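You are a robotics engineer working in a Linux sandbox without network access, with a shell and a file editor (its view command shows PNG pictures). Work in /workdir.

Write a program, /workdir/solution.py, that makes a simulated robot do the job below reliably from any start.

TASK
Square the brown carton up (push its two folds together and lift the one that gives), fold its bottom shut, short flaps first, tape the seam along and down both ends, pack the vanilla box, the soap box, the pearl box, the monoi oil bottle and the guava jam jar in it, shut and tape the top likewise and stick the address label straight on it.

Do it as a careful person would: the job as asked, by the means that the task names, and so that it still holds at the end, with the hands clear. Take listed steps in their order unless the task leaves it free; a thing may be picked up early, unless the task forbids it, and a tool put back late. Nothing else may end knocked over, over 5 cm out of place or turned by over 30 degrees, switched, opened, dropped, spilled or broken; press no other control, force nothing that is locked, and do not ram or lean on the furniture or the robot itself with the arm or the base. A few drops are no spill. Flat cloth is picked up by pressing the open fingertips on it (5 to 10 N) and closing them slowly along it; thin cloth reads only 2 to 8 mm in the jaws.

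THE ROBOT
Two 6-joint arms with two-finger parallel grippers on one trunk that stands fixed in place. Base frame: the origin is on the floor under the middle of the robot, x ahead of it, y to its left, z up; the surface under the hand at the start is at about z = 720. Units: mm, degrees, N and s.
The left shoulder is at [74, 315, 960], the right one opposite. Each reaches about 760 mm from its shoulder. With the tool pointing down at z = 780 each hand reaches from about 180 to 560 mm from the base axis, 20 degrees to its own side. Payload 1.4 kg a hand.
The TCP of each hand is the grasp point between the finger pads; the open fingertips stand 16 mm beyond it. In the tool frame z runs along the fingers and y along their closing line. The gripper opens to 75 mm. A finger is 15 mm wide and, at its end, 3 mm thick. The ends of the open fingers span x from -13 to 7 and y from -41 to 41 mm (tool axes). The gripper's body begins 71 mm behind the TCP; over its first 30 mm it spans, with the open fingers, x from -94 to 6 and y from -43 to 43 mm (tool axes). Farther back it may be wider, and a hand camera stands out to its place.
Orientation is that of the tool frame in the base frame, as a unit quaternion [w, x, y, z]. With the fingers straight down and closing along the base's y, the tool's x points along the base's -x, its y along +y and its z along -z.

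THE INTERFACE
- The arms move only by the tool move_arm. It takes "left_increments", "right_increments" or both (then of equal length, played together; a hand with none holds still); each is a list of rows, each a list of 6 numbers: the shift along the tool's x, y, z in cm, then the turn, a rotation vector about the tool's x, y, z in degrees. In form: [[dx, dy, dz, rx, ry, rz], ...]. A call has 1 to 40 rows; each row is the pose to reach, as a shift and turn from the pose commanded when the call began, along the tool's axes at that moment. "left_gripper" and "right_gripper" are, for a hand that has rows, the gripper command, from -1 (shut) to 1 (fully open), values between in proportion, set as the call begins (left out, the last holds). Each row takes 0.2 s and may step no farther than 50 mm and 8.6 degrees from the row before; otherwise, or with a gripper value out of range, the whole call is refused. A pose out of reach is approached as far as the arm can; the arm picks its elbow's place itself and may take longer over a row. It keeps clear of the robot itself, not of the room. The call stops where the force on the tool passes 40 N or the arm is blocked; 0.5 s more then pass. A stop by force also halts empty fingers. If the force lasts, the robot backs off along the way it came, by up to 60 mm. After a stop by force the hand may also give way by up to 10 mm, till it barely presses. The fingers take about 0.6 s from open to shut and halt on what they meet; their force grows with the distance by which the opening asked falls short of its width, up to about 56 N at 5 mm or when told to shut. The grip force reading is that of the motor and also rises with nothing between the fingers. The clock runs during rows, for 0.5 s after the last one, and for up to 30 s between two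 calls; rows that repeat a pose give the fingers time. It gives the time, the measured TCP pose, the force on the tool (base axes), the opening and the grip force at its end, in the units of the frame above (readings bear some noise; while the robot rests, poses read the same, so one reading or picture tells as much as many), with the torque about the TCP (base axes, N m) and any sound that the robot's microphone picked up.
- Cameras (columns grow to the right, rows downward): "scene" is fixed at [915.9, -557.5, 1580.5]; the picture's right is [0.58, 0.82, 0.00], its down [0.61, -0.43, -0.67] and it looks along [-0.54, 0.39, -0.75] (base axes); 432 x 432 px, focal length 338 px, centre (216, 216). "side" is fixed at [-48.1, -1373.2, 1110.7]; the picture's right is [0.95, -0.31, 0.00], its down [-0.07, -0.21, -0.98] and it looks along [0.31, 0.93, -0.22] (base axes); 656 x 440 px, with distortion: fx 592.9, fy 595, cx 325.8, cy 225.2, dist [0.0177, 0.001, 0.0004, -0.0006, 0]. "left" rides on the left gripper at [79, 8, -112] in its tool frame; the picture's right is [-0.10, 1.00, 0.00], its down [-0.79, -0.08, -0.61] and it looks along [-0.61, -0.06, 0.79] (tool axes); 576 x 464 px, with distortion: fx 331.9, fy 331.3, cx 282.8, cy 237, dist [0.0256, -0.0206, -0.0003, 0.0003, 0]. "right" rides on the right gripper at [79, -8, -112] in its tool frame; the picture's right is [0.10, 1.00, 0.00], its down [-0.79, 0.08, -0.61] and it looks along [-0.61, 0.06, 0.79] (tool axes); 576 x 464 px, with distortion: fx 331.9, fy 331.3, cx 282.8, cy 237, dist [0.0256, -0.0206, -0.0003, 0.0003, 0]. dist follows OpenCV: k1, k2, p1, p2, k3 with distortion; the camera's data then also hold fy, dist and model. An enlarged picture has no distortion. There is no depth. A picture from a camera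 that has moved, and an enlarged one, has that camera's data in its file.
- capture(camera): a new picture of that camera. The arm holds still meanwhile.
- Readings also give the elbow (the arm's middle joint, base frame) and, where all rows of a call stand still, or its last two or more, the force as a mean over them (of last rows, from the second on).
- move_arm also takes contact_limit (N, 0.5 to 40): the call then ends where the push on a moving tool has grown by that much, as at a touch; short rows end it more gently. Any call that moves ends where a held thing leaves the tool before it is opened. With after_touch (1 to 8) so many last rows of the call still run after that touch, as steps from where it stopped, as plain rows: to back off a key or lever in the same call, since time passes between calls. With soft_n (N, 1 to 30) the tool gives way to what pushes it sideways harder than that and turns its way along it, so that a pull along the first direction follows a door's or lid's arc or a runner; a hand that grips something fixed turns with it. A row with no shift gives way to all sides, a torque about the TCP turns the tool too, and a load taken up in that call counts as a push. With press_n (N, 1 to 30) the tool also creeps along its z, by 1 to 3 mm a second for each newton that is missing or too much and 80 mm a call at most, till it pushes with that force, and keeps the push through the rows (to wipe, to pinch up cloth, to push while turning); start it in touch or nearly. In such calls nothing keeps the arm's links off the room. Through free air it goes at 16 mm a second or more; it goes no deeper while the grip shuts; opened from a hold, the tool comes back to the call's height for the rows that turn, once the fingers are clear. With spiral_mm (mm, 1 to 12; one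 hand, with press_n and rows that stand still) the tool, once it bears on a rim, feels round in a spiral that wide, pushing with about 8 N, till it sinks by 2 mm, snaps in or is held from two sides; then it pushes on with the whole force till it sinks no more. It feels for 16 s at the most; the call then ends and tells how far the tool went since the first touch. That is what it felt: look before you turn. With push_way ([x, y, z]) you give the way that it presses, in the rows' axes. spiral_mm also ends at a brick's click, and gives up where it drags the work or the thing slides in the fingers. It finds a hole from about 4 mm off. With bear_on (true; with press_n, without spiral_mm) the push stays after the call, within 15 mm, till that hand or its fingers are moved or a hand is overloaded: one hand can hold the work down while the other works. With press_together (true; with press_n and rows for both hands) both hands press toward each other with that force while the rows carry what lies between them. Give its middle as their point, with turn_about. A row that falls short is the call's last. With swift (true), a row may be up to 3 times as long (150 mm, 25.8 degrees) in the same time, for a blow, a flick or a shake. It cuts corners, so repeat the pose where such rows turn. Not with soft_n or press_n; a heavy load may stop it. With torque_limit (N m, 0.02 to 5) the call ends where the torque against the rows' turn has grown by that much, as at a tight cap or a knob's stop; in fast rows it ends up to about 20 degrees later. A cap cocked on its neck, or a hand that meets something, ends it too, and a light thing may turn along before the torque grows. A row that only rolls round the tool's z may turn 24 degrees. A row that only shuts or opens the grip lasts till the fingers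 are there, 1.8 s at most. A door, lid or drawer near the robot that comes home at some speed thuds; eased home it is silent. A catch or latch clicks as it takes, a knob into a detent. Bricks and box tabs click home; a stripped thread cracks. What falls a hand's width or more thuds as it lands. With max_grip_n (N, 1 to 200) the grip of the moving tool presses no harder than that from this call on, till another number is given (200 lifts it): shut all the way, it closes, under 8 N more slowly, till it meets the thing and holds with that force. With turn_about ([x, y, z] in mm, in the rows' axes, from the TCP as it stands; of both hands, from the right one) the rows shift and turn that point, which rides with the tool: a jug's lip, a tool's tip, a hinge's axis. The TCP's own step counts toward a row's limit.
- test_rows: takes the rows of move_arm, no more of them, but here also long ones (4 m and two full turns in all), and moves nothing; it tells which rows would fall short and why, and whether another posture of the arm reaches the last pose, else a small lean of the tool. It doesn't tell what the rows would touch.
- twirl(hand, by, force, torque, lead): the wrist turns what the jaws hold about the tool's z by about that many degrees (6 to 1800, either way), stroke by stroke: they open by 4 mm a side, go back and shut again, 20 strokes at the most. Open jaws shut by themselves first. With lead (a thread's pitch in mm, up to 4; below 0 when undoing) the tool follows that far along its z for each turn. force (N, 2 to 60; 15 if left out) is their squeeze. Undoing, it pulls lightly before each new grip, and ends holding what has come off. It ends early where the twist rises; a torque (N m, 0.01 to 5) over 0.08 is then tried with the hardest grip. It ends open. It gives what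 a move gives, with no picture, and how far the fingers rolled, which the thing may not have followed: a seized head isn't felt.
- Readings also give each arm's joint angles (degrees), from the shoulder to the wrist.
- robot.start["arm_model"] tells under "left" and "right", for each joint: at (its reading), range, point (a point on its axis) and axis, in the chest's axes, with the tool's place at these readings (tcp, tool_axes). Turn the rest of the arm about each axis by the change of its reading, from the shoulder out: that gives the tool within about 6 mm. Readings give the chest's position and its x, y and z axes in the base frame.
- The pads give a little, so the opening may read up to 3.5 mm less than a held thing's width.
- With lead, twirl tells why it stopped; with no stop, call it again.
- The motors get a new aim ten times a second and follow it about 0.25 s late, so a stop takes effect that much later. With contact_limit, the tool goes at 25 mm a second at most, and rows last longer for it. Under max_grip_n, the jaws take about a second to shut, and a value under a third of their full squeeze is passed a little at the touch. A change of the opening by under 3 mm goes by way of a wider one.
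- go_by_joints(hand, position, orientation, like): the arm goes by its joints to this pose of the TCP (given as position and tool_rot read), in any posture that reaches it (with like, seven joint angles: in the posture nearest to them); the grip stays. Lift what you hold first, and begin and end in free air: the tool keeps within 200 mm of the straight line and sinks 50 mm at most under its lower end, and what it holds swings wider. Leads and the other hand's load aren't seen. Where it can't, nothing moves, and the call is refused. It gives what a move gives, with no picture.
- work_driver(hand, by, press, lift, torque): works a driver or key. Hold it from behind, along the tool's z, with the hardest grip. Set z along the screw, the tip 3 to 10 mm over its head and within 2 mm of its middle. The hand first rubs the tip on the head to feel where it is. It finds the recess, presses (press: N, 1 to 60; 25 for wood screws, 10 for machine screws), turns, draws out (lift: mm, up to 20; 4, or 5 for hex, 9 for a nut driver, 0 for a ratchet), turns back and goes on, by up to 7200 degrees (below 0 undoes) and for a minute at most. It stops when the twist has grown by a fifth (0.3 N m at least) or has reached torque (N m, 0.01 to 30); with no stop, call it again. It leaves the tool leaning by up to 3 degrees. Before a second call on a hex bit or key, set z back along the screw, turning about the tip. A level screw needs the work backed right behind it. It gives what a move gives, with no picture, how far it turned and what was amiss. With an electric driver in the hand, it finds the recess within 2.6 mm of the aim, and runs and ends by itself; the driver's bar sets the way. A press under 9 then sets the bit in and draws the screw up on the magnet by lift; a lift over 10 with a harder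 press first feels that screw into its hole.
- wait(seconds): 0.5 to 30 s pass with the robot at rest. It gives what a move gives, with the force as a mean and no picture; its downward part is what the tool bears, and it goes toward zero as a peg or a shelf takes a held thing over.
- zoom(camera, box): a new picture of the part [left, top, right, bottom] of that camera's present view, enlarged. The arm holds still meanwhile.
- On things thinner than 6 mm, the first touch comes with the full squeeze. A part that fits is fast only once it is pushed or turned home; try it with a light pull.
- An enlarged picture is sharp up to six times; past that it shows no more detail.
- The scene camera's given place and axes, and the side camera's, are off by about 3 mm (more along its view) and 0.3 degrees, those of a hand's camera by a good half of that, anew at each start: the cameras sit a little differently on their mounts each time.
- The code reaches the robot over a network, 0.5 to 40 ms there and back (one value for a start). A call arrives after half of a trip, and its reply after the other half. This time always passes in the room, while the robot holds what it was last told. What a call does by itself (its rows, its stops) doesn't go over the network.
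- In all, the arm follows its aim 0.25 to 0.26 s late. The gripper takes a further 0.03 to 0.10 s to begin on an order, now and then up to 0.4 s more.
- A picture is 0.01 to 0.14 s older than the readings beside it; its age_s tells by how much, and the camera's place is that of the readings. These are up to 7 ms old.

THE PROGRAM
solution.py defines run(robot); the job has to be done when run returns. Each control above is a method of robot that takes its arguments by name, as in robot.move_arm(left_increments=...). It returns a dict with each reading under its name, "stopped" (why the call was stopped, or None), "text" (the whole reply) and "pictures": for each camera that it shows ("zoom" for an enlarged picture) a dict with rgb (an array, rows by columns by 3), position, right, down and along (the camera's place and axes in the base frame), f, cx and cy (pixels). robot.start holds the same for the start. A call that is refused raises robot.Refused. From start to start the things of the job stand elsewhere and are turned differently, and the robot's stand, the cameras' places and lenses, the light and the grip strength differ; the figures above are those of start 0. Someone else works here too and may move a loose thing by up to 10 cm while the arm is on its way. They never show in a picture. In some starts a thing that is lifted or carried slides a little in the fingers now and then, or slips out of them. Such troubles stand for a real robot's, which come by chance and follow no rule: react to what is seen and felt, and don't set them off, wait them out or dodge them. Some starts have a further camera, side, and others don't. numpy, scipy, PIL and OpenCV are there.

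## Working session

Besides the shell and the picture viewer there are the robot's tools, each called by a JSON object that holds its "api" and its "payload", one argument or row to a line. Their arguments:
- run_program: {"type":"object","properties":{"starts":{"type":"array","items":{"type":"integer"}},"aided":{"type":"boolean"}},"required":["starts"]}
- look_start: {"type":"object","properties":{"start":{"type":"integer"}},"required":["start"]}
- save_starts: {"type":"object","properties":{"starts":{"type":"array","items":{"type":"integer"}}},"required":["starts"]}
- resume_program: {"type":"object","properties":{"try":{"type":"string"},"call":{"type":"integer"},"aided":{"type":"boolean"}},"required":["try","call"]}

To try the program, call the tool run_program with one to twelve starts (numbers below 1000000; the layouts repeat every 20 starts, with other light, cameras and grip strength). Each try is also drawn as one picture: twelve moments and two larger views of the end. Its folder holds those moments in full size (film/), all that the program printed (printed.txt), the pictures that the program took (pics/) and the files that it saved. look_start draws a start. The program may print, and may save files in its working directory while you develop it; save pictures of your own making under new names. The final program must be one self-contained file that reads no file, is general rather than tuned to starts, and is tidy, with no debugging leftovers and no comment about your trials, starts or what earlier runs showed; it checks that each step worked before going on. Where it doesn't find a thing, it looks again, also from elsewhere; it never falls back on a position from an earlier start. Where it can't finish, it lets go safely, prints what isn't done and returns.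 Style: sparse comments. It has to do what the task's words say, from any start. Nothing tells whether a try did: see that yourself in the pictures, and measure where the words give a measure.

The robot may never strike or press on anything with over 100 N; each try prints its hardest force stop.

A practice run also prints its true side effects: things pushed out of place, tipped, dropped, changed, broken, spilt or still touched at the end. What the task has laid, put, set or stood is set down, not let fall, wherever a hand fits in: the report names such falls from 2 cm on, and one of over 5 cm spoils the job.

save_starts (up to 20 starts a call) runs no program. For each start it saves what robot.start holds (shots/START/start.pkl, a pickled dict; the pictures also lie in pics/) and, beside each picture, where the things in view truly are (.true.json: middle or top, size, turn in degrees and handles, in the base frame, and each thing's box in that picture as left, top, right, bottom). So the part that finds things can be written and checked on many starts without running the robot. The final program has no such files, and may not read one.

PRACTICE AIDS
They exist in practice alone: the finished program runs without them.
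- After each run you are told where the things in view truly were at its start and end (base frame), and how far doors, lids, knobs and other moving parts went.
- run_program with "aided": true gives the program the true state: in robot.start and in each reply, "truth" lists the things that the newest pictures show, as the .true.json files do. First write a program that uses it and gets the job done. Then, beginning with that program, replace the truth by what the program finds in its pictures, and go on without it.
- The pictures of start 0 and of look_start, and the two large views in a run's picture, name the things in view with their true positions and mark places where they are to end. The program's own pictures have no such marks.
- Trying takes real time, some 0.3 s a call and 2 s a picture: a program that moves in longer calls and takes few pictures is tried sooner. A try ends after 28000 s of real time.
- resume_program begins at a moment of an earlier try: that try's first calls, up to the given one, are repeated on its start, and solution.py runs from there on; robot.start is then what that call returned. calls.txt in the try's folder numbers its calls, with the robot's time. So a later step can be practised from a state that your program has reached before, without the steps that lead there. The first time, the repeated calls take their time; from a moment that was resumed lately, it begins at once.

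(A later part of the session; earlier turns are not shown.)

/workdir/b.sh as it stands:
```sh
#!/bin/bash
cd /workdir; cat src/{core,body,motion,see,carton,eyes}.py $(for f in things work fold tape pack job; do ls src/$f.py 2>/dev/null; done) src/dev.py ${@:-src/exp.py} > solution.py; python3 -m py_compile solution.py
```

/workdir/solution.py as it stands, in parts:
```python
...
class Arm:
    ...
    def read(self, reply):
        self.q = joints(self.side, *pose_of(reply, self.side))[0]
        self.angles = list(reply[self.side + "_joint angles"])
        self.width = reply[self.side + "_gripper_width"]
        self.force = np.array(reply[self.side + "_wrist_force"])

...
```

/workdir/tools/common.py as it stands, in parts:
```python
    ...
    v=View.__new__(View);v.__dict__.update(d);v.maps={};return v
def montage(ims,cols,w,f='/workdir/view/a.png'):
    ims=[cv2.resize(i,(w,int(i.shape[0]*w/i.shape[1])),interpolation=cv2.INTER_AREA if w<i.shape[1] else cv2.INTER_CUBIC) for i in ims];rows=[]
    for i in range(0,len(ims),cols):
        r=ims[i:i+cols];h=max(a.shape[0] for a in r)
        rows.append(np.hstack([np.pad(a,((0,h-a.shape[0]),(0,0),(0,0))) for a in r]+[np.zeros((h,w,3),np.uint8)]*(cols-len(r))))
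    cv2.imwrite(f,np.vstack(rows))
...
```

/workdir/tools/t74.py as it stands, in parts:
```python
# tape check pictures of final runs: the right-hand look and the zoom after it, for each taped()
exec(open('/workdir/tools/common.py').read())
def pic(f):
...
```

{"api": "run_program", "payload": {
  "starts": [222,223,224,225,226,227,228,229,230,231,232,233]
}}

```text
start 222: the program ran to its end; ended at 986 s after 603 calls; force stops 0; side effects: none; picture: runs/084_start222/film.png
truly, at the start (base frame, mm): brown carton middle [361.0, 122.0, 722.0], turned -76.0 degrees; vanilla box middle [586.0, -456.0, 733.0], turned -177.0 degrees; brown carton inside top [312.0, 110.0, 808.0], turned -76.0 degrees; soap box middle [335.0, 559.0, 734.0], turned 159.0 degrees; pearl box middle [273.0, 361.0, 737.0], turned 83.0 degrees; monoi oil bottle middle [260.0, 434.0, 759.0], turned 38.0 degrees; guava jam jar middle [436.0, 321.0, 753.0], turned -180.0 degrees; address label middle [533.0, 423.0, 795.0], turned -99.0 degrees; brown carton back bottom flap middle [305.0, -67.0, 732.0], turned to 0.0 degrees (shut 90.0, open 0.0); brown carton right bottom flap middle [318.0, -100.0, 725.0], turned to -0.0 degrees (shut 90.0, open 0.0); brown carton front bottom flap middle [265.0, 98.0, 722.0], turned to 0.0 degrees (shut 90.0, open 0.0); brown carton back wall middle [401.0, -43.0, 732.0], turned to 178.0 degrees (shut 90.0, open 0.0); brown carton left bottom flap middle [260.0, 133.0, 729.0], turned to 0.0 degrees (shut 90.0, open 0.0); brown carton right wall middle [410.0, -77.0, 725.0], turned to 2.0 degrees (shut 90.0, open 0.0); brown carton left wall middle [352.0, 156.0, 729.0], turned to 2.0 degrees (shut 90.0, open 0.0); brown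 carton back top flap middle [497.0, -19.0, 732.0], turned to 0.0 degrees (shut 90.0, open 0.0)
truly, at the end (base frame, mm): brown carton middle [452.0, -134.0, 777.0], turned -166.0 degrees; vanilla box middle [380.0, -12.0, 740.0], turned 15.0 degrees; brown carton inside top [431.0, -50.0, 728.0], turned -166.0 degrees; soap box middle [498.0, 2.0, 741.0], turned -167.0 degrees; pearl box middle [511.0, -64.0, 745.0], turned 13.0 degrees; monoi oil bottle middle [431.0, -96.0, 762.0], turned 20.0 degrees; guava jam jar middle [438.0, -56.0, 756.0], turned -170.0 degrees; address label middle [431.0, -12.0, 835.0], turned -79.0 degrees; blue tape gun middle [409.0, -273.0, 749.0], turned 2.0 degrees; label feeder middle [559.0, 419.0, 757.0], turned -99.0 degrees; red tea towel middle [405.0, -769.0, 744.0]
truly, parts that move: brown carton back bottom flap turns from 90 (shut) to 0 (open) degrees: 0 at the start, 0 to 90.3 on the way, 90 at the end; brown carton right bottom flap turns from 90 (shut) to 0 (open) degrees: -0 at the start, -0 to 152 on the way, 89.7 at the end; brown carton front bottom flap turns from 90 (shut) to 0 (open) degrees: 0 at the start, -2.7 to 90.3 on the way, 90 at the end; brown carton back wall turns from 90 (shut) to 0 (open) degrees: 178 at the start, 45 to 178 on the way, 92.2 at the end; brown carton left bottom flap turns from 90 (shut) to 0 (open) degrees: 0 at the start, 0 to 149.7 on the way, 89.7 at the end; brown carton right wall turns from 90 (shut) to 0 (open) degrees: 2 at the start, 2 to 135 on the way, 87.8 at the end; brown carton left wall turns from 90 (shut) to 0 (open) degrees: 2 at the start, 2 to 95.6 on the way, 87.8 at the end; brown carton back top flap turns from 90 (shut) to 0 (open) degrees: 0 at the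 start, -1.5 to 90.3 on the way, 90.3 at the end
The parcel is packed, taped and labelled.

start 223: the program ran to its end; ended at 1164 s after 736 calls; force stops 0; side effects: none; picture: runs/084_start223/film.png
truly, at the start (base frame, mm): brown carton middle [491.0, 6.0, 722.0], turned -87.0 degrees; vanilla box middle [696.0, -559.0, 733.0], turned -4.0 degrees; brown carton inside top [442.0, 4.0, 808.0], turned -87.0 degrees; soap box middle [597.0, 310.0, 734.0], turned 3.0 degrees; pearl box middle [504.0, 431.0, 737.0], turned -10.0 degrees; monoi oil bottle middle [561.0, 198.0, 759.0], turned -173.0 degrees; guava jam jar middle [427.0, 403.0, 753.0], turned -156.0 degrees; address label middle [700.0, 337.0, 795.0], turned -106.0 degrees; brown carton front bottom flap middle [393.0, 2.0, 722.0], turned to 0.0 degrees (shut 90.0, open 0.0); brown carton left bottom flap middle [395.0, 37.0, 729.0], turned to 0.0 degrees (shut 90.0, open 0.0); brown carton back bottom flap middle [400.0, -168.0, 732.0], turned to 0.0 degrees (shut 90.0, open 0.0); brown carton right bottom flap middle [406.0, -203.0, 725.0], turned to -0.0 degrees (shut 90.0, open 0.0); brown carton left wall middle [490.0, 41.0, 729.0], turned to 2.0 degrees (shut 90.0, open 0.0); brown carton back wall middle [499.0, -163.0, 732.0], turned to 178.0 degrees (shut 90.0, open 0.0); brown carton right wall middle [500.0, -199.0, 725.0], turned to 2.0 degrees (shut 90.0, open 0.0); brown carton left top flap middle [585.0, 46.0, 729.0], turned to 0.0 degrees (shut 90.0, open 0.0)
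truly, at the end (base frame, mm): brown carton middle [472.0, -231.0, 777.0], turned 178.0 degrees; vanilla box middle [423.0, -99.0, 740.0], turned 177.0 degrees; brown carton inside top [475.0, -144.0, 728.0], turned 178.0 degrees; soap box middle [550.0, -108.0, 741.0], turned -1.0 degrees; pearl box middle [541.0, -173.0, 745.0], turned -1.0 degrees; monoi oil bottle middle [467.0, -187.0, 762.0], turned -88.0 degrees; guava jam jar middle [483.0, -146.0, 756.0], turned -173.0 degrees; address label middle [472.0, -100.0, 835.0], turned -91.0 degrees
truly, parts that move: brown carton front bottom flap turns from 90 (shut) to 0 (open) degrees: 0 at the start, -2.5 to 90.3 on the way, 90 at the end; brown carton left bottom flap turns from 90 (shut) to 0 (open) degrees: 0 at the start, 0 to 147.9 on the way, 89.7 at the end; brown carton back bottom flap turns from 90 (shut) to 0 (open) degrees: 0 at the start, -2.6 to 90.3 on the way, 90 at the end; brown carton right bottom flap turns from 90 (shut) to 0 (open) degrees: -0 at the start, -0 to 153.2 on the way, 89.7 at the end; brown carton left wall turns from 90 (shut) to 0 (open) degrees: 2 at the start, 2 to 135 on the way, 87.8 at the end; brown carton back wall turns from 90 (shut) to 0 (open) degrees: 178 at the start, 45 to 178 on the way, 92.2 at the end; brown carton right wall turns from 90 (shut) to 0 (open) degrees: 2 at the start, 2 to 135 on the way, 87.8 at the end; brown carton left top flap turns from 90 (shut) to 0 (open) degrees: 0 at the start, 0 to 140.3 on the way, 90 at the end
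The parcel is packed, taped and labelled.

start 224: the program ran to its end; ended at 884 s after 555 calls; force stops 0; side effects: none; picture: runs/084_start224/film.png
truly, at the start (base frame, mm): brown carton middle [505.0, -15.0, 722.0], turned -90.0 degrees; vanilla box middle [598.0, -626.0, 733.0], turned 85.0 degrees; brown carton inside top [455.0, -15.0, 808.0], turned -90.0 degrees; soap box middle [423.0, 372.0, 734.0], turned -88.0 degrees; pearl box middle [570.0, 337.0, 737.0], turned -66.0 degrees; monoi oil bottle middle [371.0, 208.0, 759.0], turned 152.0 degrees; guava jam jar middle [494.0, 256.0, 753.0], turned -117.0 degrees; address label middle [665.0, 245.0, 795.0], turned -90.0 degrees; blue tape gun middle [524.0, -421.0, 749.0], turned 10.0 degrees; brown carton right bottom flap middle [410.0, -220.0, 725.0], turned to -0.0 degrees (shut 90.0, open 0.0); brown carton back bottom flap middle [406.0, -185.0, 732.0], turned to 0.0 degrees (shut 90.0, open 0.0); brown carton right wall middle [505.0, -220.0, 725.0], turned to 2.0 degrees (shut 90.0, open 0.0); brown carton back wall middle [505.0, -185.0, 732.0], turned to 178.0 degrees (shut 90.0, open 0.0)
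truly, at the end (base frame, mm): brown carton middle [450.0, -239.0, 777.0], turned -179.0 degrees; vanilla box middle [393.0, -107.0, 740.0], turned 2.0 degrees; brown carton inside top [449.0, -152.0, 728.0], turned -179.0 degrees; soap box middle [521.0, -113.0, 741.0], turned 180.0 degrees; pearl box middle [524.0, -180.0, 745.0], turned 2.0 degrees; monoi oil bottle middle [443.0, -194.0, 763.0], turned 95.0 degrees; guava jam jar middle [458.0, -154.0, 756.0], turned -111.0 degrees; address label middle [665.0, 245.0, 795.0], turned -90.0 degrees; brown carton front top flap middle [450.0, -238.0, 876.0], turned to 1.3 degrees (shut 90.0, open 0.0); brown carton right top flap middle [367.0, -152.0, 830.0], turned to 88.6 degrees (shut 90.0, open 0.0); brown carton right wall middle [324.0, -154.0, 777.0], turned to 87.8 degrees (shut 90.0, open 0.0); blue tape gun middle [521.0, -423.0, 749.0], turned 10.0 degrees
truly, parts that move: brown carton right bottom flap turns from 90 (shut) to 0 (open) degrees: -0 at the start, -0 to 147.3 on the way, 89.7 at the end; brown carton back bottom flap turns from 90 (shut) to 0 (open) degrees: 0 at the start, -0.8 to 90.3 on the way, 90 at the end; brown carton right wall turns from 90 (shut) to 0 (open) degrees: 2 at the start, 2 to 135 on the way, 87.8 at the end; brown carton back wall turns from 90 (shut) to 0 (open) degrees: 178 at the start, 45 to 178 on the way, 92.2 at the end; brown carton left bottom flap turns from 90 (shut) to 0 (open) degrees: 0 at the start, 0 to 150.1 on the way, 89.7 at the end; brown carton front bottom flap turns from 90 (shut) to 0 (open) degrees: 0 at the start, -2.7 to 90.3 on the way, 90 at the end; brown carton left wall turns from 90 (shut) to 0 (open) degrees: 2 at the start,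 2 to 135 on the way, 87.8 at the end; brown carton left top flap turns from 90 (shut) to 0 (open) degrees: 0 at the start, 0 to 140.3 on the way, 85.2 at the end
Stopped: the carton does not stay in its place. Not done: taping the top, labelling.

start 225: the program ran to its end; ended at 1031 s after 650 calls; force stops 0; side effects: none; picture: runs/084_start225/film.png
truly, at the start (base frame, mm): brown carton middle [425.0, 64.0, 722.0], turned -89.0 degrees; vanilla box middle [309.0, -573.0, 733.0], turned 1.0 degrees; brown carton inside top [375.0, 64.0, 808.0], turned -89.0 degrees; soap box middle [406.0, 448.0, 734.0], turned -144.0 degrees; pearl box middle [390.0, 292.0, 737.0], turned 131.0 degrees; monoi oil bottle middle [308.0, 315.0, 759.0], turned -168.0 degrees; guava jam jar middle [274.0, 398.0, 753.0], turned -116.0 degrees; address label middle [532.0, 364.0, 795.0], turned -91.0 degrees; blue tape gun middle [435.0, -401.0, 749.0], turned 17.0 degrees; brown carton right bottom flap middle [332.0, -142.0, 725.0], turned to -0.0 degrees (shut 90.0, open 0.0); brown carton back bottom flap middle [328.0, -107.0, 732.0], turned to 0.0 degrees (shut 90.0, open 0.0); brown carton right wall middle [427.0, -141.0, 725.0], turned to 2.0 degrees (shut 90.0, open 0.0); brown carton back wall middle [427.0, -106.0, 732.0], turned to 178.0 degrees (shut 90.0, open 0.0); brown carton back top flap middle [526.0, -105.0, 732.0], turned to 0.0 degrees (shut 90.0, open 0.0)
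truly, at the end (base frame, mm): brown carton middle [432.0, -134.0, 777.0], turned -166.0 degrees; vanilla box middle [351.0, -17.0, 740.0], turned -164.0 degrees; brown carton inside top [412.0, -50.0, 728.0], turned -166.0 degrees; soap box middle [477.0, 9.0, 741.0], turned -168.0 degrees; pearl box middle [481.0, -62.0, 745.0], turned 12.0 degrees; monoi oil bottle middle [412.0, -89.0, 762.0], turned -158.0 degrees; guava jam jar middle [419.0, -45.0, 756.0], turned -128.0 degrees; address label middle [400.0, -3.0, 835.0], turned -75.0 degrees; blue tape gun middle [425.0, -401.0, 749.0], turned 17.0 degrees; label feeder middle [558.0, 364.0, 757.0], turned -91.0 degrees
truly, parts that move: brown carton right bottom flap turns from 90 (shut) to 0 (open) degrees: -0 at the start, -0 to 148.7 on the way, 89.7 at the end; brown carton back bottom flap turns from 90 (shut) to 0 (open) degrees: 0 at the start, 0 to 90.3 on the way, 90 at the end; brown carton right wall turns from 90 (shut) to 0 (open) degrees: 2 at the start, 2 to 135 on the way, 87.8 at the end; brown carton back wall turns from 90 (shut) to 0 (open) degrees: 178 at the start, 45 to 178 on the way, 92.2 at the end; brown carton back top flap turns from 90 (shut) to 0 (open) degrees: 0 at the start, -1.2 to 90.3 on the way, 90.3 at the end; brown carton front bottom flap turns from 90 (shut) to 0 (open) degrees: 0 at the start, -2.6 to 90.3 on the way, 90 at the end; brown carton left bottom flap turns from 90 (shut) to 0 (open) degrees: 0 at the start, 0 to 148.2 on the way, 89.7 at the end; brown carton left wall turns from 90 (shut) to 0 (open) degrees: 2 at the start, 2 to 135 on the way, 87.8 at the end
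The parcel is packed, taped and labelled.

start 226: the program ran to its end; ended at 959 s after 597 calls; force stops 0; side effects: none; picture: runs/084_start226/film.png
truly, at the start (base frame, mm): brown carton middle [456.0, 64.0, 722.0], turned -88.0 degrees; vanilla box middle [457.0, -503.0, 733.0], turned -61.0 degrees; brown carton inside top [407.0, 62.0, 808.0], turned -88.0 degrees; soap box middle [443.0, 496.0, 734.0], turned 4.0 degrees; pearl box middle [569.0, 336.0, 737.0], turned 176.0 degrees; monoi oil bottle middle [448.0, 268.0, 759.0], turned 7.0 degrees; guava jam jar middle [355.0, 304.0, 753.0], turned -82.0 degrees; address label middle [668.0, 336.0, 795.0], turned -94.0 degrees; brown carton back bottom flap middle [363.0, -109.0, 732.0], turned to 0.0 degrees (shut 90.0, open 0.0); brown carton right bottom flap middle [368.0, -144.0, 725.0], turned to -0.0 degrees (shut 90.0, open 0.0); brown carton front bottom flap middle [358.0, 61.0, 722.0], turned to 0.0 degrees (shut 90.0, open 0.0); brown carton left bottom flap middle [360.0, 96.0, 729.0], turned to 0.0 degrees (shut 90.0, open 0.0); brown carton back wall middle [462.0, -106.0, 732.0], turned to 178.0 degrees (shut 90.0, open 0.0); brown carton right wall middle [463.0, -141.0, 725.0], turned to 2.0 degrees (shut 90.0, open 0.0); brown carton left wall middle [455.0, 99.0, 729.0], turned to 2.0 degrees (shut 90.0, open 0.0); brown carton back top flap middle [561.0, -103.0, 732.0], turned to 0.0 degrees (shut 90.0, open 0.0)
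truly, at the end (base frame, mm): brown carton middle [443.0, -163.0, 777.0], turned -171.0 degrees; vanilla box middle [372.0, -38.0, 740.0], turned -172.0 degrees; brown carton inside top [430.0, -78.0, 728.0], turned -171.0 degrees; soap box middle [502.0, -28.0, 741.0], turned 7.0 degrees; pearl box middle [504.0, -96.0, 745.0], turned -170.0 degrees; monoi oil bottle middle [428.0, -121.0, 762.0], turned 18.0 degrees; guava jam jar middle [439.0, -77.0, 756.0], turned -100.0 degrees; address label middle [431.0, -39.0, 835.0], turned -81.0 degrees; blue tape gun middle [506.0, -300.0, 749.0], turned 6.0 degrees; brown carton right top flap middle [349.0, -89.0, 829.0], turned to 90.1 degrees (shut 90.0, open 0.0); brown carton front top flap middle [436.0, -121.0, 833.0], turned to 90.1 degrees (shut 90.0, open 0.0); brown carton right wall middle [307.0, -96.0, 777.0], turned to 88.2 degrees (shut 90.0, open 0.0)
truly, parts that move: brown carton back bottom flap turns from 90 (shut) to 0 (open) degrees: 0 at the start, -1 to 90.4 on the way, 90 at the end; brown carton right bottom flap turns from 90 (shut) to 0 (open) degrees: -0 at the start, -0 to 152 on the way, 89.7 at the end; brown carton front bottom flap turns from 90 (shut) to 0 (open) degrees: 0 at the start, -2.8 to 90.3 on the way, 90 at the end; brown carton left bottom flap turns from 90 (shut) to 0 (open) degrees: 0 at the start, 0 to 147.9 on the way, 89.7 at the end; brown carton back wall turns from 90 (shut) to 0 (open) degrees: 178 at the start, 45 to 178 on the way, 91.8 at the end; brown carton right wall turns from 90 (shut) to 0 (open) degrees: 2 at the start, 2 to 135 on the way, 88.2 at the end; brown carton left wall turns from 90 (shut) to 0 (open) degrees: 2 at the start, 2 to 93.7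 on the way, 88.2 at the end; brown carton back top flap turns from 90 (shut) to 0 (open) degrees: 0 at the start, -0.2 to 90.3 on the way, 90.3 at the end
The parcel is packed, taped and labelled.

start 227: the program ran to its end; ended at 1050 s after 664 calls; force stops 0; side effects: none; picture: runs/084_start227/film.png
truly, at the start (base frame, mm): brown carton middle [508.0, 110.0, 722.0], turned -86.0 degrees; vanilla box middle [598.0, -545.0, 733.0], turned -101.0 degrees; brown carton inside top [458.0, 107.0, 808.0], turned -86.0 degrees; soap box middle [526.0, 409.0, 734.0], turned 165.0 degrees; pearl box middle [530.0, 291.0, 737.0], turned 79.0 degrees; monoi oil bottle middle [405.0, 310.0, 759.0], turned 10.0 degrees; guava jam jar middle [408.0, 381.0, 753.0], turned -163.0 degrees; address label middle [666.0, 331.0, 795.0], turned -107.0 degrees; brown carton back bottom flap middle [420.0, -66.0, 732.0], turned to 0.0 degrees (shut 90.0, open 0.0); brown carton front bottom flap middle [409.0, 104.0, 722.0], turned to 0.0 degrees (shut 90.0, open 0.0); brown carton right bottom flap middle [426.0, -101.0, 725.0], turned to -0.0 degrees (shut 90.0, open 0.0); brown carton left bottom flap middle [411.0, 139.0, 729.0], turned to 0.0 degrees (shut 90.0, open 0.0); brown carton back wall middle [519.0, -60.0, 732.0], turned to 178.0 degrees (shut 90.0, open 0.0); brown carton right wall middle [521.0, -95.0, 725.0], turned to 2.0 degrees (shut 90.0, open 0.0); brown carton left wall middle [506.0, 145.0, 729.0], turned to 2.0 degrees (shut 90.0, open 0.0); brown carton back top flap middle [617.0, -53.0, 732.0], turned to 0.0 degrees (shut 90.0, open 0.0)
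truly, at the end (base frame, mm): brown carton middle [437.0, -49.0, 777.0], turned 177.0 degrees; vanilla box middle [406.0, 84.0, 740.0], turned 176.0 degrees; brown carton inside top [441.0, 38.0, 728.0], turned 177.0 degrees; soap box middle [515.0, 68.0, 741.0], turned 177.0 degrees; pearl box middle [506.0, 0.0, 745.0], turned 178.0 degrees; monoi oil bottle middle [430.0, -6.0, 762.0], turned 30.0 degrees; guava jam jar middle [451.0, 36.0, 756.0], turned -176.0 degrees; address label middle [450.0, 78.0, 836.0], turned -94.0 degrees; blue tape gun middle [546.0, -372.0, 749.0], turned 4.0 degrees
truly, parts that move: brown carton back bottom flap turns from 90 (shut) to 0 (open) degrees: 0 at the start, -1.5 to 90.3 on the way, 90 at the end; brown carton front bottom flap turns from 90 (shut) to 0 (open) degrees: 0 at the start, -2.6 to 90.3 on the way, 90 at the end; brown carton right bottom flap turns from 90 (shut) to 0 (open) degrees: -0 at the start, -0 to 144.8 on the way, 89.7 at the end; brown carton left bottom flap turns from 90 (shut) to 0 (open) degrees: 0 at the start, 0 to 151 on the way, 89.7 at the end; brown carton back wall turns from 90 (shut) to 0 (open) degrees: 178 at the start, 45 to 178 on the way, 92.2 at the end; brown carton right wall turns from 90 (shut) to 0 (open) degrees: 2 at the start, 2 to 135 on the way, 87.8 at the end; brown carton left wall turns from 90 (shut) to 0 (open) degrees: 2 at the start, 2 to 93.9 on the way, 87.8 at the end; brown carton back top flap turns from 90 (shut) to 0 (open) degrees: 0 at the start, -1.5 to 90.3 on the way, 90.2 at the end
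The parcel is packed, taped and labelled.

start 228: the program ran to its end; ended at 1100 s after 705 calls; force stops 0; side effects: none; picture: runs/084_start228/film.png
truly, at the start (base frame, mm): brown carton middle [493.0, 56.0, 722.0], turned -88.0 degrees; vanilla box middle [610.0, -491.0, 733.0], turned -177.0 degrees; brown carton inside top [443.0, 54.0, 808.0], turned -88.0 degrees; soap box middle [657.0, 409.0, 734.0], turned -17.0 degrees; pearl box middle [477.0, 435.0, 737.0], turned -83.0 degrees; monoi oil bottle middle [482.0, 234.0, 759.0], turned 141.0 degrees; guava jam jar middle [554.0, 322.0, 753.0], turned 82.0 degrees; address label middle [758.0, 367.0, 795.0], turned -92.0 degrees; brown carton back bottom flap middle [401.0, -117.0, 732.0], turned to 0.0 degrees (shut 90.0, open 0.0); brown carton front bottom flap middle [394.0, 52.0, 722.0], turned to 0.0 degrees (shut 90.0, open 0.0); brown carton left bottom flap middle [396.0, 88.0, 729.0], turned to 0.0 degrees (shut 90.0, open 0.0); brown carton right bottom flap middle [406.0, -152.0, 725.0], turned to -0.0 degrees (shut 90.0, open 0.0); brown carton back wall middle [500.0, -113.0, 732.0], turned to 178.0 degrees (shut 90.0, open 0.0); brown carton left wall middle [491.0, 92.0, 729.0], turned to 2.0 degrees (shut 90.0, open 0.0); brown carton right wall middle [501.0, -149.0, 725.0], turned to 2.0 degrees (shut 90.0, open 0.0); brown carton back top flap middle [599.0, -109.0, 732.0], turned to 0.0 degrees (shut 90.0, open 0.0)
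truly, at the end (base frame, mm): brown carton middle [472.0, -220.0, 777.0], turned 178.0 degrees; vanilla box middle [441.0, -85.0, 740.0], turned -4.0 degrees; brown carton inside top [475.0, -133.0, 728.0], turned 178.0 degrees; soap box middle [549.0, -96.0, 741.0], turned -3.0 degrees; pearl box middle [545.0, -162.0, 745.0], turned -92.0 degrees; monoi oil bottle middle [462.0, -175.0, 762.0], turned 150.0 degrees; guava jam jar middle [482.0, -132.0, 756.0], turned 79.0 degrees; address label middle [484.0, -93.0, 835.0], turned -92.0 degrees; brown carton front top flap middle [474.0, -176.0, 833.0], turned to 90.1 degrees (shut 90.0, open 0.0); brown carton right top flap middle [393.0, -128.0, 828.0], turned to 91.4 degrees (shut 90.0, open 0.0); brown carton right wall middle [350.0, -128.0, 777.0], turned to 87.8 degrees (shut 90.0, open 0.0)
truly, parts that move: brown carton back bottom flap turns from 90 (shut) to 0 (open) degrees: 0 at the start, -2.8 to 90.3 on the way, 90 at the end; brown carton front bottom flap turns from 90 (shut) to 0 (open) degrees: 0 at the start, -3.5 to 90.3 on the way, 90 at the end; brown carton left bottom flap turns from 90 (shut) to 0 (open) degrees: 0 at the start, 0 to 144.6 on the way, 89.7 at the end; brown carton right bottom flap turns from 90 (shut) to 0 (open) degrees: -0 at the start, -0 to 148.5 on the way, 89.7 at the end; brown carton back wall turns from 90 (shut) to 0 (open) degrees: 178 at the start, 45 to 178 on the way, 92.2 at the end; brown carton left wall turns from 90 (shut) to 0 (open) degrees: 2 at the start, 2 to 95.2 on the way, 87.8 at the end; brown carton right wall turns from 90 (shut) to 0 (open) degrees: 2 at the start, 2 to 135 on the way, 87.8 at the end; brown carton back top flap turns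 from 90 (shut) to 0 (open) degrees: 0 at the start, -2.7 to 90.3 on the way, 90.3 at the end
The parcel is packed, taped and labelled.

start 229: the program ran to its end; ended at 680 s after 423 calls; force stops 0; side effects: none; picture: runs/084_start229/film.png
truly, at the start (base frame, mm): brown carton middle [396.0, 164.0, 722.0], turned -67.0 degrees; vanilla box middle [377.0, -466.0, 733.0], turned -153.0 degrees; brown carton inside top [350.0, 145.0, 808.0], turned -67.0 degrees; soap box middle [425.0, 373.0, 734.0], turned 24.0 degrees; pearl box middle [290.0, 401.0, 737.0], turned 171.0 degrees; monoi oil bottle middle [286.0, 559.0, 759.0], turned -2.0 degrees; guava jam jar middle [440.0, 555.0, 753.0], turned 145.0 degrees; address label middle [549.0, 437.0, 795.0], turned -90.0 degrees; brown carton back bottom flap middle [370.0, -31.0, 732.0], turned to 0.0 degrees (shut 90.0, open 0.0); brown carton front bottom flap middle [305.0, 126.0, 722.0], turned to 0.0 degrees (shut 90.0, open 0.0); brown carton left bottom flap middle [295.0, 160.0, 729.0], turned to 0.0 degrees (shut 90.0, open 0.0); brown carton back wall middle [461.0, 7.0, 732.0], turned to 178.0 degrees (shut 90.0, open 0.0); brown carton left wall middle [382.0, 196.0, 729.0], turned to 2.0 degrees (shut 90.0, open 0.0); brown carton back top flap middle [553.0, 45.0, 732.0], turned to 0.0 degrees (shut 90.0, open 0.0); brown carton front top flap middle [487.0, 202.0, 722.0], turned to 0.0 degrees (shut 90.0, open 0.0); brown carton left top flap middle [470.0, 233.0, 729.0], turned to 0.0 degrees (shut 90.0, open 0.0)
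truly, at the end (base frame, mm): brown carton middle [374.0, 89.0, 777.0], turned 2.0 degrees; vanilla box middle [333.0, -471.0, 738.0], turned -134.0 degrees; brown carton inside top [377.0, 2.0, 728.0], turned 2.0 degrees; soap box middle [425.0, 373.0, 734.0], turned 24.0 degrees; pearl box middle [290.0, 401.0, 737.0], turned 171.0 degrees; monoi oil bottle middle [286.0, 559.0, 759.0], turned -2.0 degrees; guava jam jar middle [440.0, 555.0, 753.0], turned 145.0 degrees; address label middle [549.0, 437.0, 795.0], turned -90.0 degrees; blue tape gun middle [437.0, -243.0, 749.0], turned 11.0 degrees; red tea towel middle [405.0, -769.0, 744.0]; brown carton back top flap middle [386.0, -84.0, 876.0], turned to 0.4 degrees (shut 90.0, open 0.0)
truly, parts that move: brown carton back bottom flap turns from 90 (shut) to 0 (open) degrees: 0 at the start, -0.6 to 90.3 on the way, 90 at the end; brown carton front bottom flap turns from 90 (shut) to 0 (open) degrees: 0 at the start, -3.2 to 90.3 on the way, 90.2 at the end; brown carton left bottom flap turns from 90 (shut) to 0 (open) degrees: 0 at the start, 0 to 150.1 on the way, 90 at the end; brown carton back wall turns from 90 (shut) to 0 (open) degrees: 178 at the start, 45 to 178 on the way, 92.3 at the end; brown carton left wall turns from 90 (shut) to 0 (open) degrees: 2 at the start, 2 to 135 on the way, 87.7 at the end; brown carton back top flap turns from 90 (shut) to 0 (open) degrees: 0 at the start, 0 to 2.1 on the way, 0.4 at the end; brown carton front top flap turns from 90 (shut) to 0 (open) degrees: 0 at the start, 0 to 1.7 on the way, 1.1 at the end; brown carton left top flap turns from 90 (shut) to 0 (open) degrees: 0 at the start, 0 to 0 on the way, -0 at the end
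Stopped: the vanilla box is not packed. Not done: packing, shutting the top, taping the top, labelling.

start 230: the program ran to its end; ended at 1015 s after 631 calls; force stops 0; side effects: none; picture: runs/084_start230/film.png
truly, at the start (base frame, mm): brown carton middle [505.0, 35.0, 722.0], turned -90.0 degrees; vanilla box middle [536.0, -583.0, 733.0], turned 71.0 degrees; brown carton inside top [455.0, 35.0, 808.0], turned -90.0 degrees; soap box middle [494.0, 249.0, 734.0], turned 0.0 degrees; pearl box middle [551.0, 334.0, 737.0], turned 149.0 degrees; monoi oil bottle middle [359.0, 257.0, 759.0], turned -14.0 degrees; guava jam jar middle [441.0, 359.0, 753.0], turned -56.0 degrees; address label middle [665.0, 295.0, 795.0], turned -90.0 degrees; brown carton back bottom flap middle [406.0, -135.0, 732.0], turned to 0.0 degrees (shut 90.0, open 0.0); brown carton right bottom flap middle [410.0, -170.0, 725.0], turned to -0.0 degrees (shut 90.0, open 0.0); brown carton front bottom flap middle [406.0, 35.0, 722.0], turned to 0.0 degrees (shut 90.0, open 0.0); brown carton back wall middle [505.0, -135.0, 732.0], turned to 178.0 degrees (shut 90.0, open 0.0); brown carton left bottom flap middle [410.0, 70.0, 729.0], turned to 0.0 degrees (shut 90.0, open 0.0); brown carton left wall middle [505.0, 70.0, 729.0], turned to 2.0 degrees (shut 90.0, open 0.0); brown carton back top flap middle [604.0, -135.0, 732.0], turned to 0.0 degrees (shut 90.0, open 0.0); brown carton front top flap middle [604.0, 35.0, 722.0], turned to 0.0 degrees (shut 90.0, open 0.0)
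truly, at the end (base frame, mm): brown carton middle [454.0, -174.0, 777.0], turned -173.0 degrees; vanilla box middle [384.0, -47.0, 740.0], turned 8.0 degrees; brown carton inside top [443.0, -88.0, 728.0], turned -173.0 degrees; soap box middle [513.0, -38.0, 741.0], turned 5.0 degrees; pearl box middle [524.0, -106.0, 745.0], turned -174.0 degrees; monoi oil bottle middle [445.0, -129.0, 762.0], turned 0.0 degrees; guava jam jar middle [451.0, -87.0, 756.0], turned -55.0 degrees; address label middle [432.0, -49.0, 835.0], turned -84.0 degrees; blue tape gun middle [523.0, -374.0, 749.0], turned 10.0 degrees; brown carton right top flap middle [362.0, -97.0, 828.0], turned to 91.5 degrees (shut 90.0, open 0.0); brown carton front top flap middle [448.0, -131.0, 833.0], turned to 90.1 degrees (shut 90.0, open 0.0); brown carton right wall middle [319.0, -104.0, 777.0], turned to 87.8 degrees (shut 90.0, open 0.0)
truly, parts that move: brown carton back bottom flap turns from 90 (shut) to 0 (open) degrees: 0 at the start, 0 to 90.3 on the way, 90 at the end; brown carton right bottom flap turns from 90 (shut) to 0 (open) degrees: -0 at the start, -0 to 148.4 on the way, 89.7 at the end; brown carton front bottom flap turns from 90 (shut) to 0 (open) degrees: 0 at the start, -2.7 to 90.3 on the way, 90 at the end; brown carton back wall turns from 90 (shut) to 0 (open) degrees: 178 at the start, 45 to 178 on the way, 92.2 at the end; brown carton left bottom flap turns from 90 (shut) to 0 (open) degrees: 0 at the start, 0 to 146.3 on the way, 89.7 at the end; brown carton left wall turns from 90 (shut) to 0 (open) degrees: 2 at the start, 2 to 135 on the way, 87.8 at the end; brown carton back top flap turns from 90 (shut) to 0 (open) degrees: 0 at the start, -1.7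 to 90.3 on the way, 90.3 at the end; brown carton front top flap turns from 90 (shut) to 0 (open) degrees: 0 at the start, -2.3 to 90.3 on the way, 90.1 at the end
The parcel is packed, taped and labelled.

start 231: the program ran to its end; ended at 941 s after 553 calls; force stops 0; side effects: none; picture: runs/084_start231/film.png
truly, at the start (base frame, mm): brown carton middle [377.0, 29.0, 722.0], turned -94.0 degrees; vanilla box middle [484.0, -526.0, 733.0], turned -48.0 degrees; brown carton inside top [328.0, 33.0, 808.0], turned -94.0 degrees; soap box middle [467.0, 229.0, 734.0], turned -14.0 degrees; pearl box middle [507.0, 386.0, 737.0], turned -12.0 degrees; monoi oil bottle middle [431.0, 461.0, 759.0], turned 40.0 degrees; guava jam jar middle [286.0, 310.0, 753.0], turned 147.0 degrees; address label middle [602.0, 300.0, 795.0], turned -75.0 degrees; brown carton left bottom flap middle [285.0, 71.0, 729.0], turned to 0.0 degrees (shut 90.0, open 0.0); brown carton left wall middle [380.0, 64.0, 729.0], turned to 2.0 degrees (shut 90.0, open 0.0); brown carton front bottom flap middle [279.0, 36.0, 722.0], turned to 0.0 degrees (shut 90.0, open 0.0); blue tape gun middle [515.0, -370.0, 749.0], turned 6.0 degrees; brown carton left top flap middle [475.0, 57.0, 729.0], turned to 0.0 degrees (shut 90.0, open 0.0); brown carton right bottom flap middle [268.0, -168.0, 725.0], turned to -0.0 degrees (shut 90.0, open 0.0); brown carton right wall middle [362.0, -176.0, 725.0], turned to 2.0 degrees (shut 90.0, open 0.0); brown carton back wall middle [365.0, -140.0, 732.0], turned to 178.0 degrees (shut 90.0, open 0.0)
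truly, at the end (base frame, mm): brown carton middle [410.0, -132.0, 777.0], turned -166.0 degrees; vanilla box middle [337.0, -14.0, 740.0], turned -166.0 degrees; brown carton inside top [389.0, -48.0, 728.0], turned -166.0 degrees; soap box middle [452.0, -1.0, 741.0], turned 12.0 degrees; pearl box middle [473.0, -65.0, 745.0], turned 13.0 degrees; monoi oil bottle middle [396.0, -97.0, 762.0], turned 31.0 degrees; guava jam jar middle [403.0, -55.0, 756.0], turned 164.0 degrees; address label middle [388.0, -4.0, 835.0], turned -76.0 degrees; blue tape gun middle [524.0, -370.0, 749.0], turned 6.0 degrees
truly, parts that move: brown carton left bottom flap turns from 90 (shut) to 0 (open) degrees: 0 at the start, 0 to 148.2 on the way, 89.7 at the end; brown carton left wall turns from 90 (shut) to 0 (open) degrees: 2 at the start, 2 to 135 on the way, 88.1 at the end; brown carton front bottom flap turns from 90 (shut) to 0 (open) degrees: 0 at the start, -2.4 to 90.3 on the way, 90 at the end; brown carton left top flap turns from 90 (shut) to 0 (open) degrees: 0 at the start, 0 to 140.3 on the way, 90 at the end; brown carton right bottom flap turns from 90 (shut) to 0 (open) degrees: -0 at the start, -0 to 150.5 on the way, 89.7 at the end; brown carton right wall turns from 90 (shut) to 0 (open) degrees: 2 at the start, 2 to 135 on the way, 88.1 at the end; brown carton back wall turns from 90 (shut) to 0 (open) degrees: 178 at the start, 45 to 178 on the way, 91.9 at the end; brown carton front top flap turns from 90 (shut) to 0 (open) degrees: 0 at the start, -1 to 90.3 on the way, 90.1 at the end
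The parcel is packed, taped and labelled.

start 232: the program ran to its end; ended at 1150 s after 736 calls; force stops 0; side effects: none; picture: runs/084_start232/film.png
truly, at the start (base frame, mm): vanilla box middle [695.0, -404.0, 733.0], turned -11.0 degrees; brown carton inside top [476.0, 161.0, 808.0], turned -86.0 degrees; soap box middle [402.0, 373.0, 734.0], turned -72.0 degrees; pearl box middle [525.0, 455.0, 737.0], turned -62.0 degrees; monoi oil bottle middle [633.0, 560.0, 759.0], turned 39.0 degrees; guava jam jar middle [458.0, 541.0, 753.0], turned 1.0 degrees; address label middle [666.0, 385.0, 795.0], turned -82.0 degrees; brown carton back bottom flap middle [438.0, -12.0, 732.0], turned to 0.0 degrees (shut 90.0, open 0.0); brown carton right bottom flap middle [445.0, -47.0, 725.0], turned to -0.0 degrees (shut 90.0, open 0.0); brown carton front bottom flap middle [427.0, 158.0, 722.0], turned to 0.0 degrees (shut 90.0, open 0.0); brown carton left bottom flap middle [429.0, 193.0, 729.0], turned to 0.0 degrees (shut 90.0, open 0.0); brown carton back wall middle [537.0, -5.0, 732.0], turned to 178.0 degrees (shut 90.0, open 0.0); brown carton right wall middle [539.0, -41.0, 725.0], turned to 2.0 degrees (shut 90.0, open 0.0); brown carton left wall middle [524.0, 199.0, 729.0], turned to 2.0 degrees (shut 90.0, open 0.0); brown carton back top flap middle [636.0, 1.0, 732.0], turned to 0.0 degrees (shut 90.0, open 0.0); brown carton right top flap middle [634.0, -34.0, 725.0], turned to -0.0 degrees (shut 90.0, open 0.0)
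truly, at the end (base frame, mm): brown carton middle [422.0, -48.0, 777.0], turned 175.0 degrees; vanilla box middle [393.0, 90.0, 740.0], turned 174.0 degrees; brown carton inside top [429.0, 38.0, 728.0], turned 175.0 degrees; soap box middle [510.0, 74.0, 741.0], turned -6.0 degrees; pearl box middle [510.0, 7.0, 745.0], turned -96.0 degrees; monoi oil bottle middle [425.0, -3.0, 762.0], turned -14.0 degrees; guava jam jar middle [439.0, 38.0, 756.0], turned -32.0 degrees; address label middle [434.0, 77.0, 836.0], turned -95.0 degrees
truly, parts that move: brown carton back bottom flap turns from 90 (shut) to 0 (open) degrees: 0 at the start, 0 to 90.3 on the way, 90 at the end; brown carton right bottom flap turns from 90 (shut) to 0 (open) degrees: -0 at the start, -0 to 147.8 on the way, 89.7 at the end; brown carton front bottom flap turns from 90 (shut) to 0 (open) degrees: 0 at the start, -2.8 to 90.3 on the way, 90 at the end; brown carton left bottom flap turns from 90 (shut) to 0 (open) degrees: 0 at the start, 0 to 148.3 on the way, 89.7 at the end; brown carton back wall turns from 90 (shut) to 0 (open) degrees: 178 at the start, 45 to 178 on the way, 92.3 at the end; brown carton right wall turns from 90 (shut) to 0 (open) degrees: 2 at the start, 2 to 135 on the way, 87.7 at the end; brown carton left wall turns from 90 (shut) to 0 (open) degrees: 2 at the start, 2 to 93.1 on the way, 87.7 at the end; brown carton back top flap turns from 90 (shut) to 0 (open) degrees: 0 at the start, -0.9 to 90.3 on the way, 90.3 at the end
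The parcel is packed, taped and labelled.

start 233: the program ran to its end; ended at 1081 s after 679 calls; force stops 0; side effects: none; picture: runs/084_start233/film.png
truly, at the start (base frame, mm): brown carton middle [489.0, 162.0, 722.0], turned -92.0 degrees; vanilla box middle [442.0, -368.0, 733.0], turned 18.0 degrees; brown carton inside top [440.0, 164.0, 808.0], turned -92.0 degrees; soap box middle [390.0, 581.0, 734.0], turned -33.0 degrees; pearl box middle [418.0, 381.0, 737.0], turned -83.0 degrees; monoi oil bottle middle [298.0, 550.0, 759.0], turned 159.0 degrees; guava jam jar middle [552.0, 568.0, 753.0], turned -32.0 degrees; address label middle [603.0, 442.0, 795.0], turned -100.0 degrees; brown carton left bottom flap middle [395.0, 200.0, 729.0], turned to 0.0 degrees (shut 90.0, open 0.0); brown carton front bottom flap middle [390.0, 165.0, 722.0], turned to 0.0 degrees (shut 90.0, open 0.0); blue tape gun middle [544.0, -216.0, 749.0], turned 14.0 degrees; brown carton left wall middle [490.0, 197.0, 729.0], turned to 2.0 degrees (shut 90.0, open 0.0); label feeder middle [629.0, 438.0, 757.0], turned -100.0 degrees; brown carton right bottom flap middle [388.0, -40.0, 725.0], turned to -0.0 degrees (shut 90.0, open 0.0); brown carton back bottom flap middle [385.0, -5.0, 732.0], turned to 0.0 degrees (shut 90.0, open 0.0); brown carton left top flap middle [585.0, 194.0, 729.0], turned to 0.0 degrees (shut 90.0, open 0.0)
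truly, at the end (base frame, mm): brown carton middle [442.0, -136.0, 777.0], turned -171.0 degrees; vanilla box middle [379.0, -9.0, 740.0], turned -170.0 degrees; brown carton inside top [429.0, -50.0, 728.0], turned -171.0 degrees; soap box middle [493.0, 2.0, 741.0], turned 9.0 degrees; pearl box middle [509.0, -65.0, 745.0], turned -82.0 degrees; monoi oil bottle middle [426.0, -89.0, 762.0], turned 121.0 degrees; guava jam jar middle [438.0, -49.0, 756.0], turned -24.0 degrees; address label middle [426.0, -10.0, 835.0], turned -82.0 degrees
truly, parts that move: brown carton left bottom flap turns from 90 (shut) to 0 (open) degrees: 0 at the start, 0 to 150.1 on the way, 89.7 at the end; brown carton front bottom flap turns from 90 (shut) to 0 (open) degrees: 0 at the start, -3.3 to 90.3 on the way, 90 at the end; brown carton left wall turns from 90 (shut) to 0 (open) degrees: 2 at the start, 2 to 135 on the way, 87.7 at the end; brown carton right bottom flap turns from 90 (shut) to 0 (open) degrees: -0 at the start, -0 to 148.7 on the way, 89.7 at the end; brown carton back bottom flap turns from 90 (shut) to 0 (open) degrees: 0 at the start, 0 to 90.3 on the way, 90 at the end; brown carton left top flap turns from 90 (shut) to 0 (open) degrees: 0 at the start, 0 to 140.2 on the way, 90 at the end; brown carton right wall turns from 90 (shut) to 0 (open) degrees: 2 at the start, 2 to 135 on the way, 87.7 at the end; brown carton back wall turns from 90 (shut) to 0 (open) degrees: 178 at the start, 45 to 178 on the way, 92.3 at the end
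The parcel is packed, taped and labelled.
```

```bash
cd /workdir; cp solution.py old/final_1540.py; ./b.sh; ls runs/084_start224/pics/*.png | tail -24 | xargs -n1 basename | tr '\n' ' '; echo; ls runs/084_start229/pics/*.png | tail -44 | xargs -n1 basename | tr '\n' ' '; cat > tools/t76.py <<'EOF'
exec(open('/workdir/tools/common.py').read())
import shutil
for run,n,out in (('084_start224',18,'b'),('084_start229',36,'c')):
    ims=[]
    for f in sorted(glob.glob('/workdir/runs/%s/pics/*.png'%run))[-n:]:
        im=cv2.resize(cv2.imread(f),(330,266),interpolation=cv2.INTER_AREA);cv2.putText(im,f.split('/')[-1][:-4],(4,20),0,.6,(0,255,255),2);ims.append(im)
    montage(ims,6,330);shutil.copy('view/a.png','view/%s.png'%out)
EOF
python3 tools/t76.py; sed -n 74,203p src/pack.py; grep -n "def come_to_flaps" -A32 src/fold.py
```

```text
550_left.png 552_left.png 555_right.png 557_zoom.png 559_zoom.png 560_left.png 563_left.png 566_right.png 568_zoom.png 570_zoom.png 571_left.png 573_left.png 576_right.png 578_zoom.png 580_zoom.png 581_left.png 583_left.png 586_right.png 589_zoom.png 591_zoom.png 592_left.png 594_left.png 597_right.png 599_zoom.png 
213_zoom.png 214_left.png 215_left.png 263_zoom.png 265_right.png 266_zoom.png 269_zoom.png 270_left.png 271_right.png 292_zoom.png 293_zoom.png 295_right.png 303_right.png 304_zoom.png 306_right.png 307_zoom.png 318_right.png 319_zoom.png 321_right.png 334_right.png 335_zoom.png 337_right.png 346_right.png 347_zoom.png 350_right.png 360_right.png 361_zoom.png 373_right.png 374_zoom.png 376_right.png 386_right.png 387_zoom.png 400_right.png 401_zoom.png 413_right.png 414_zoom.png 416_right.png 428_right.png 429_zoom.png 438_right.png 439_zoom.png 448_right.png 449_zoom.png 452_right.png class Packer(Taper):
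    def plan_pick(self, side, name, *grip):
        """The heading from which the thing is best gripped so, and the room that leaves."""
        def score(yaw):
            pose = good_grasp(name, vec(*place[:2], yaw), *grip)
            return self.room({side: [pose, hover(pose), shifted(pose, 70 * Z)]}, opening(name, *grip[2:]), ("table", name), True)

        place, period = self.places[name], KINDS[name].period
        if period:
            return self.choose(score, place[2] + np.arange(0, 360, period))
        return self.choose(score, heading(place - base(side)) + vec(0, 25, -25, 50, -50, 75, -75))

    def plan_slot(self, carton, side, name, pitch, along):
        panels = carton.blocks()[:8]

        def score(turn, tilt):
            return self.room({side: slot_path(carton, name, pitch, along, turn, tilt)}, SLOTS[name][2] + 8, alone=True, also=panels) + 8

        return self.choose(score, (0,), (0, 12, 24), cost=lambda turn, tilt: 0.1 * tilt)

    def slot_room(self, carton, side, *names):
        for name in names:
            yield self.choose(lambda *grip: self.plan_slot(carton, side, name, *grip)[1], *GRIPS[name])[1]

    def plan_pack(self, side, name):
        def score(*grip):
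            yield self.plan_pick(side, name, *grip)[1]
            yield self.plan_slot(self.carton, side, name, *grip)[1]

        return self.choose(score, *GRIPS[name])

    def take_good(self, side, name, grip):
        self.places[name][2] = self.plan_pick(side, name, *grip)[0][0]
        return self.pick(side, name, lambda place: good_grasp(name, place, *grip), opening(name, *grip[2:]), *SLOTS[name][2:])

    def restage(self, side, name):
        """Moves a thing to where it can be gripped as its place in the carton needs; closing jaws turn what lies askew."""
        def score(x, y, turn):
            self.places[name] = place = vec(x, y, heading(vec(x, y, 0) - base(side)) + turn)
            pose = good_grasp(name, place, *grip[:2])
            yield self.distance(placed(KINDS[name].filling, *standing(place)), (name,)) - 10
            yield self.room({side: [pose, shifted(pose, 100 * Z)]}, 70, ("table", name), True)
            yield self.plan_pack(side, name)[1]

        start, (length, width, _) = self.places[name], KINDS[name].size
        alongs = skews = (0,)
        if length > 1.5 * width:
            alongs, skews = length * vec(0, -0.2, 0.2, -0.33, -0.42), (0, -15, 15, -30, 30)
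        grip = self.choose(lambda *grip: self.plan_pick(side, name, *grip)[1], (10, 20, 30, 40, 47, 52), alongs, skews,
                           cost=lambda pitch, along, skew: 0.1 * (pitch + abs(along) + 2 * abs(skew)))[0]
        xs, ys = self.edge + vec(45, 80, 120, 160, 200, 250), SIGN[side] * vec(330, 280, 380, 430, 230, 480, 530, 180)
        next(score(*self.choose(score, xs, ys, (0, 30, -30))[0]))
        place, self.places[name] = self.places[name], start
        if self.take_good(side, name, grip):
            self.put(side, name, place, opening(name))
            return True

    def stow(self, side, name, grip):
        def plan():
            option = self.plan_slot(self.carton, side, name, *grip)[0]
            return {side: slot_path(self.carton, name, *grip, *option)[0]}, option

        option = self.approach(plan, None)
        planned = slot_path(self.carton, name, *grip, *option)
        self.go(side, planned[0])
        self.settle(side)
        self.go(side, planned[1], speed=80)
        self.set_in(side, name, planned)

    def set_in(self, side, name, planned):
        for along in (0, -10, -19, -27):
            path = [shifted(pose, along * self.carton.outward(1)) for pose in planned]
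            self.go(side, path[2:4], speed=80)
            if self.lower(side, path[4]):
                break
            self.arm[side].bias = np.zeros(6)
        self.leave(side, name, path)

    def leave(self, side, name, path):
        self.let_go(side, SLOTS[name][2] + 8)
        self.go(side, path[3::-1], speed=100)

    def reseat(self, side, name, grip):
        """A thing that has fallen into the carton is felt for at its place, taken up and set down."""
        arm, (_, _, width, force) = self.arm[side], SLOTS[name]
        path = slot_path(self.carton, name, *grip, *self.plan_slot(self.carton, side, name, *grip)[0])
        borne = arm.load, arm.held
        self.let_go(side, width + 16)
        self.go(side, [pose for pose in path[:4] if pose[0][2] < arm.pose[0][2]] + path[4:], speed=50)
        if abs(self.grip(side, 0, force) - width + 1.5) > 5:
            return self.leave(side, name, path)
        arm.load, arm.held = borne
        self.go(side, path[3], speed=60)
        self.set_in(side, name, path)

    def pack(self, side, name):
        staged, missed, inside, grip = 0, 0, False, None
        for _ in range(14):
            try:
                if inside:
                    return self.reseat(side, name, grip)
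                name = next(form for form in forms(name) if form in self.places)
                grip, room = self.plan_pack(side, name)
                if missed > 2 or room < min(next(self.slot_room(self.carton, side, name)) - 2, 3) - 4 * staged:
                    missed = 0
                    staged += bool(self.restage(side, name))
                elif self.take_good(side, name, grip):
                    return self.stow(side, name, grip)
                else:
                    missed += 1
            except Slipped:
                inside = self.carton.covers(self.arm[side].pose[0])
                if not inside:
                    self.find_dropped(side, name)
        raise Trouble("the %s is not packed" % name)

    def turn_over(self):
        for _ in range(4):
            before = self.carton
            self.turn_carton(OVER, lambda carton: self.slot_room(carton, "right", "vanilla box"),
                             self.edge_range(400, 110), (-40, 0, -80, 40), (0, 10, -10))
            self.carton.flaps[1] = 90
            self.home()
            self.see_carton(loose=(1.5, 8, 1), others=[self.carton.moved(before.place)])
            turned = gapes(self.zoom(self.carton.top(0, 0, 0), 220), self.carton)
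            if turned or (turned is None and gapes(self.look("right", self.carton.top(0, 0, FLAP), 300, 0, 22), self.carton)):
                return
            self.note_carton(before.moved(self.carton.place))
        raise Trouble("the carton does not turn over")

306:    def come_to_flaps(self, short, reaches):
307-        """Brings the hands to their flaps, so far from the creases; gives the way each is held."""
308-        def poses(options, gap, up=0):
309-            angles = {side: self.carton.flaps[0, flap_of(self.carton, side, short)] for side in SIGN}
310-            return {side: shifted(flap_pose(self.carton, side, short, options[side], angles[side], reach, gap), up * Z)
311-                    for side, reach in reaches.items()}
312-
313-        def plan():
314-            options = self.plan_flaps(self.carton, short)[0]
315-            return poses(options, 45, 25), options
316-
317-        options = self.approach(plan)
318-        self.move(**poses(options, 14), speed=80)
319-        self.settle("left", "right")
320-        self.move(**poses(options, 0), speed=40)
321-        return options
322-
323-    def fold_short(self):
324-        """Folds both short flaps, then bends each well into the carton while the other is held, so that they stay down."""
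325-        def press(**plans):
326-            for side, (angles, reach, force) in plans.items():
327-                self.arm[side].push = -force * self.carton.on_flap(flap_of(self.carton, side, True), angles[-1], 0)[1], TIP
328-            self.move(**{side: [flap_pose(self.carton, side, True, options[side], angle, reach) for angle in angles]
329-                         for side, (angles, reach, _) in plans.items()}, speed=80, hold=1)
330-
331-        def rest(side):
332-            return self.carton.flaps[0, flap_of(self.carton, side, True)]
333-
334-        for attempt in range(4):
335-            options = self.come_to_flaps(True, {"left": 66, "right": 66})
336-            for angle in (15, 40, 65, 90):
337-                if angle > min(map(rest, SIGN)):
338-                    press(**{side: ([max(angle - k, rest(side)) for k in (10, 0)], 64, 4.5 * (angle > rest(side) + 10)) for side in SIGN})
```

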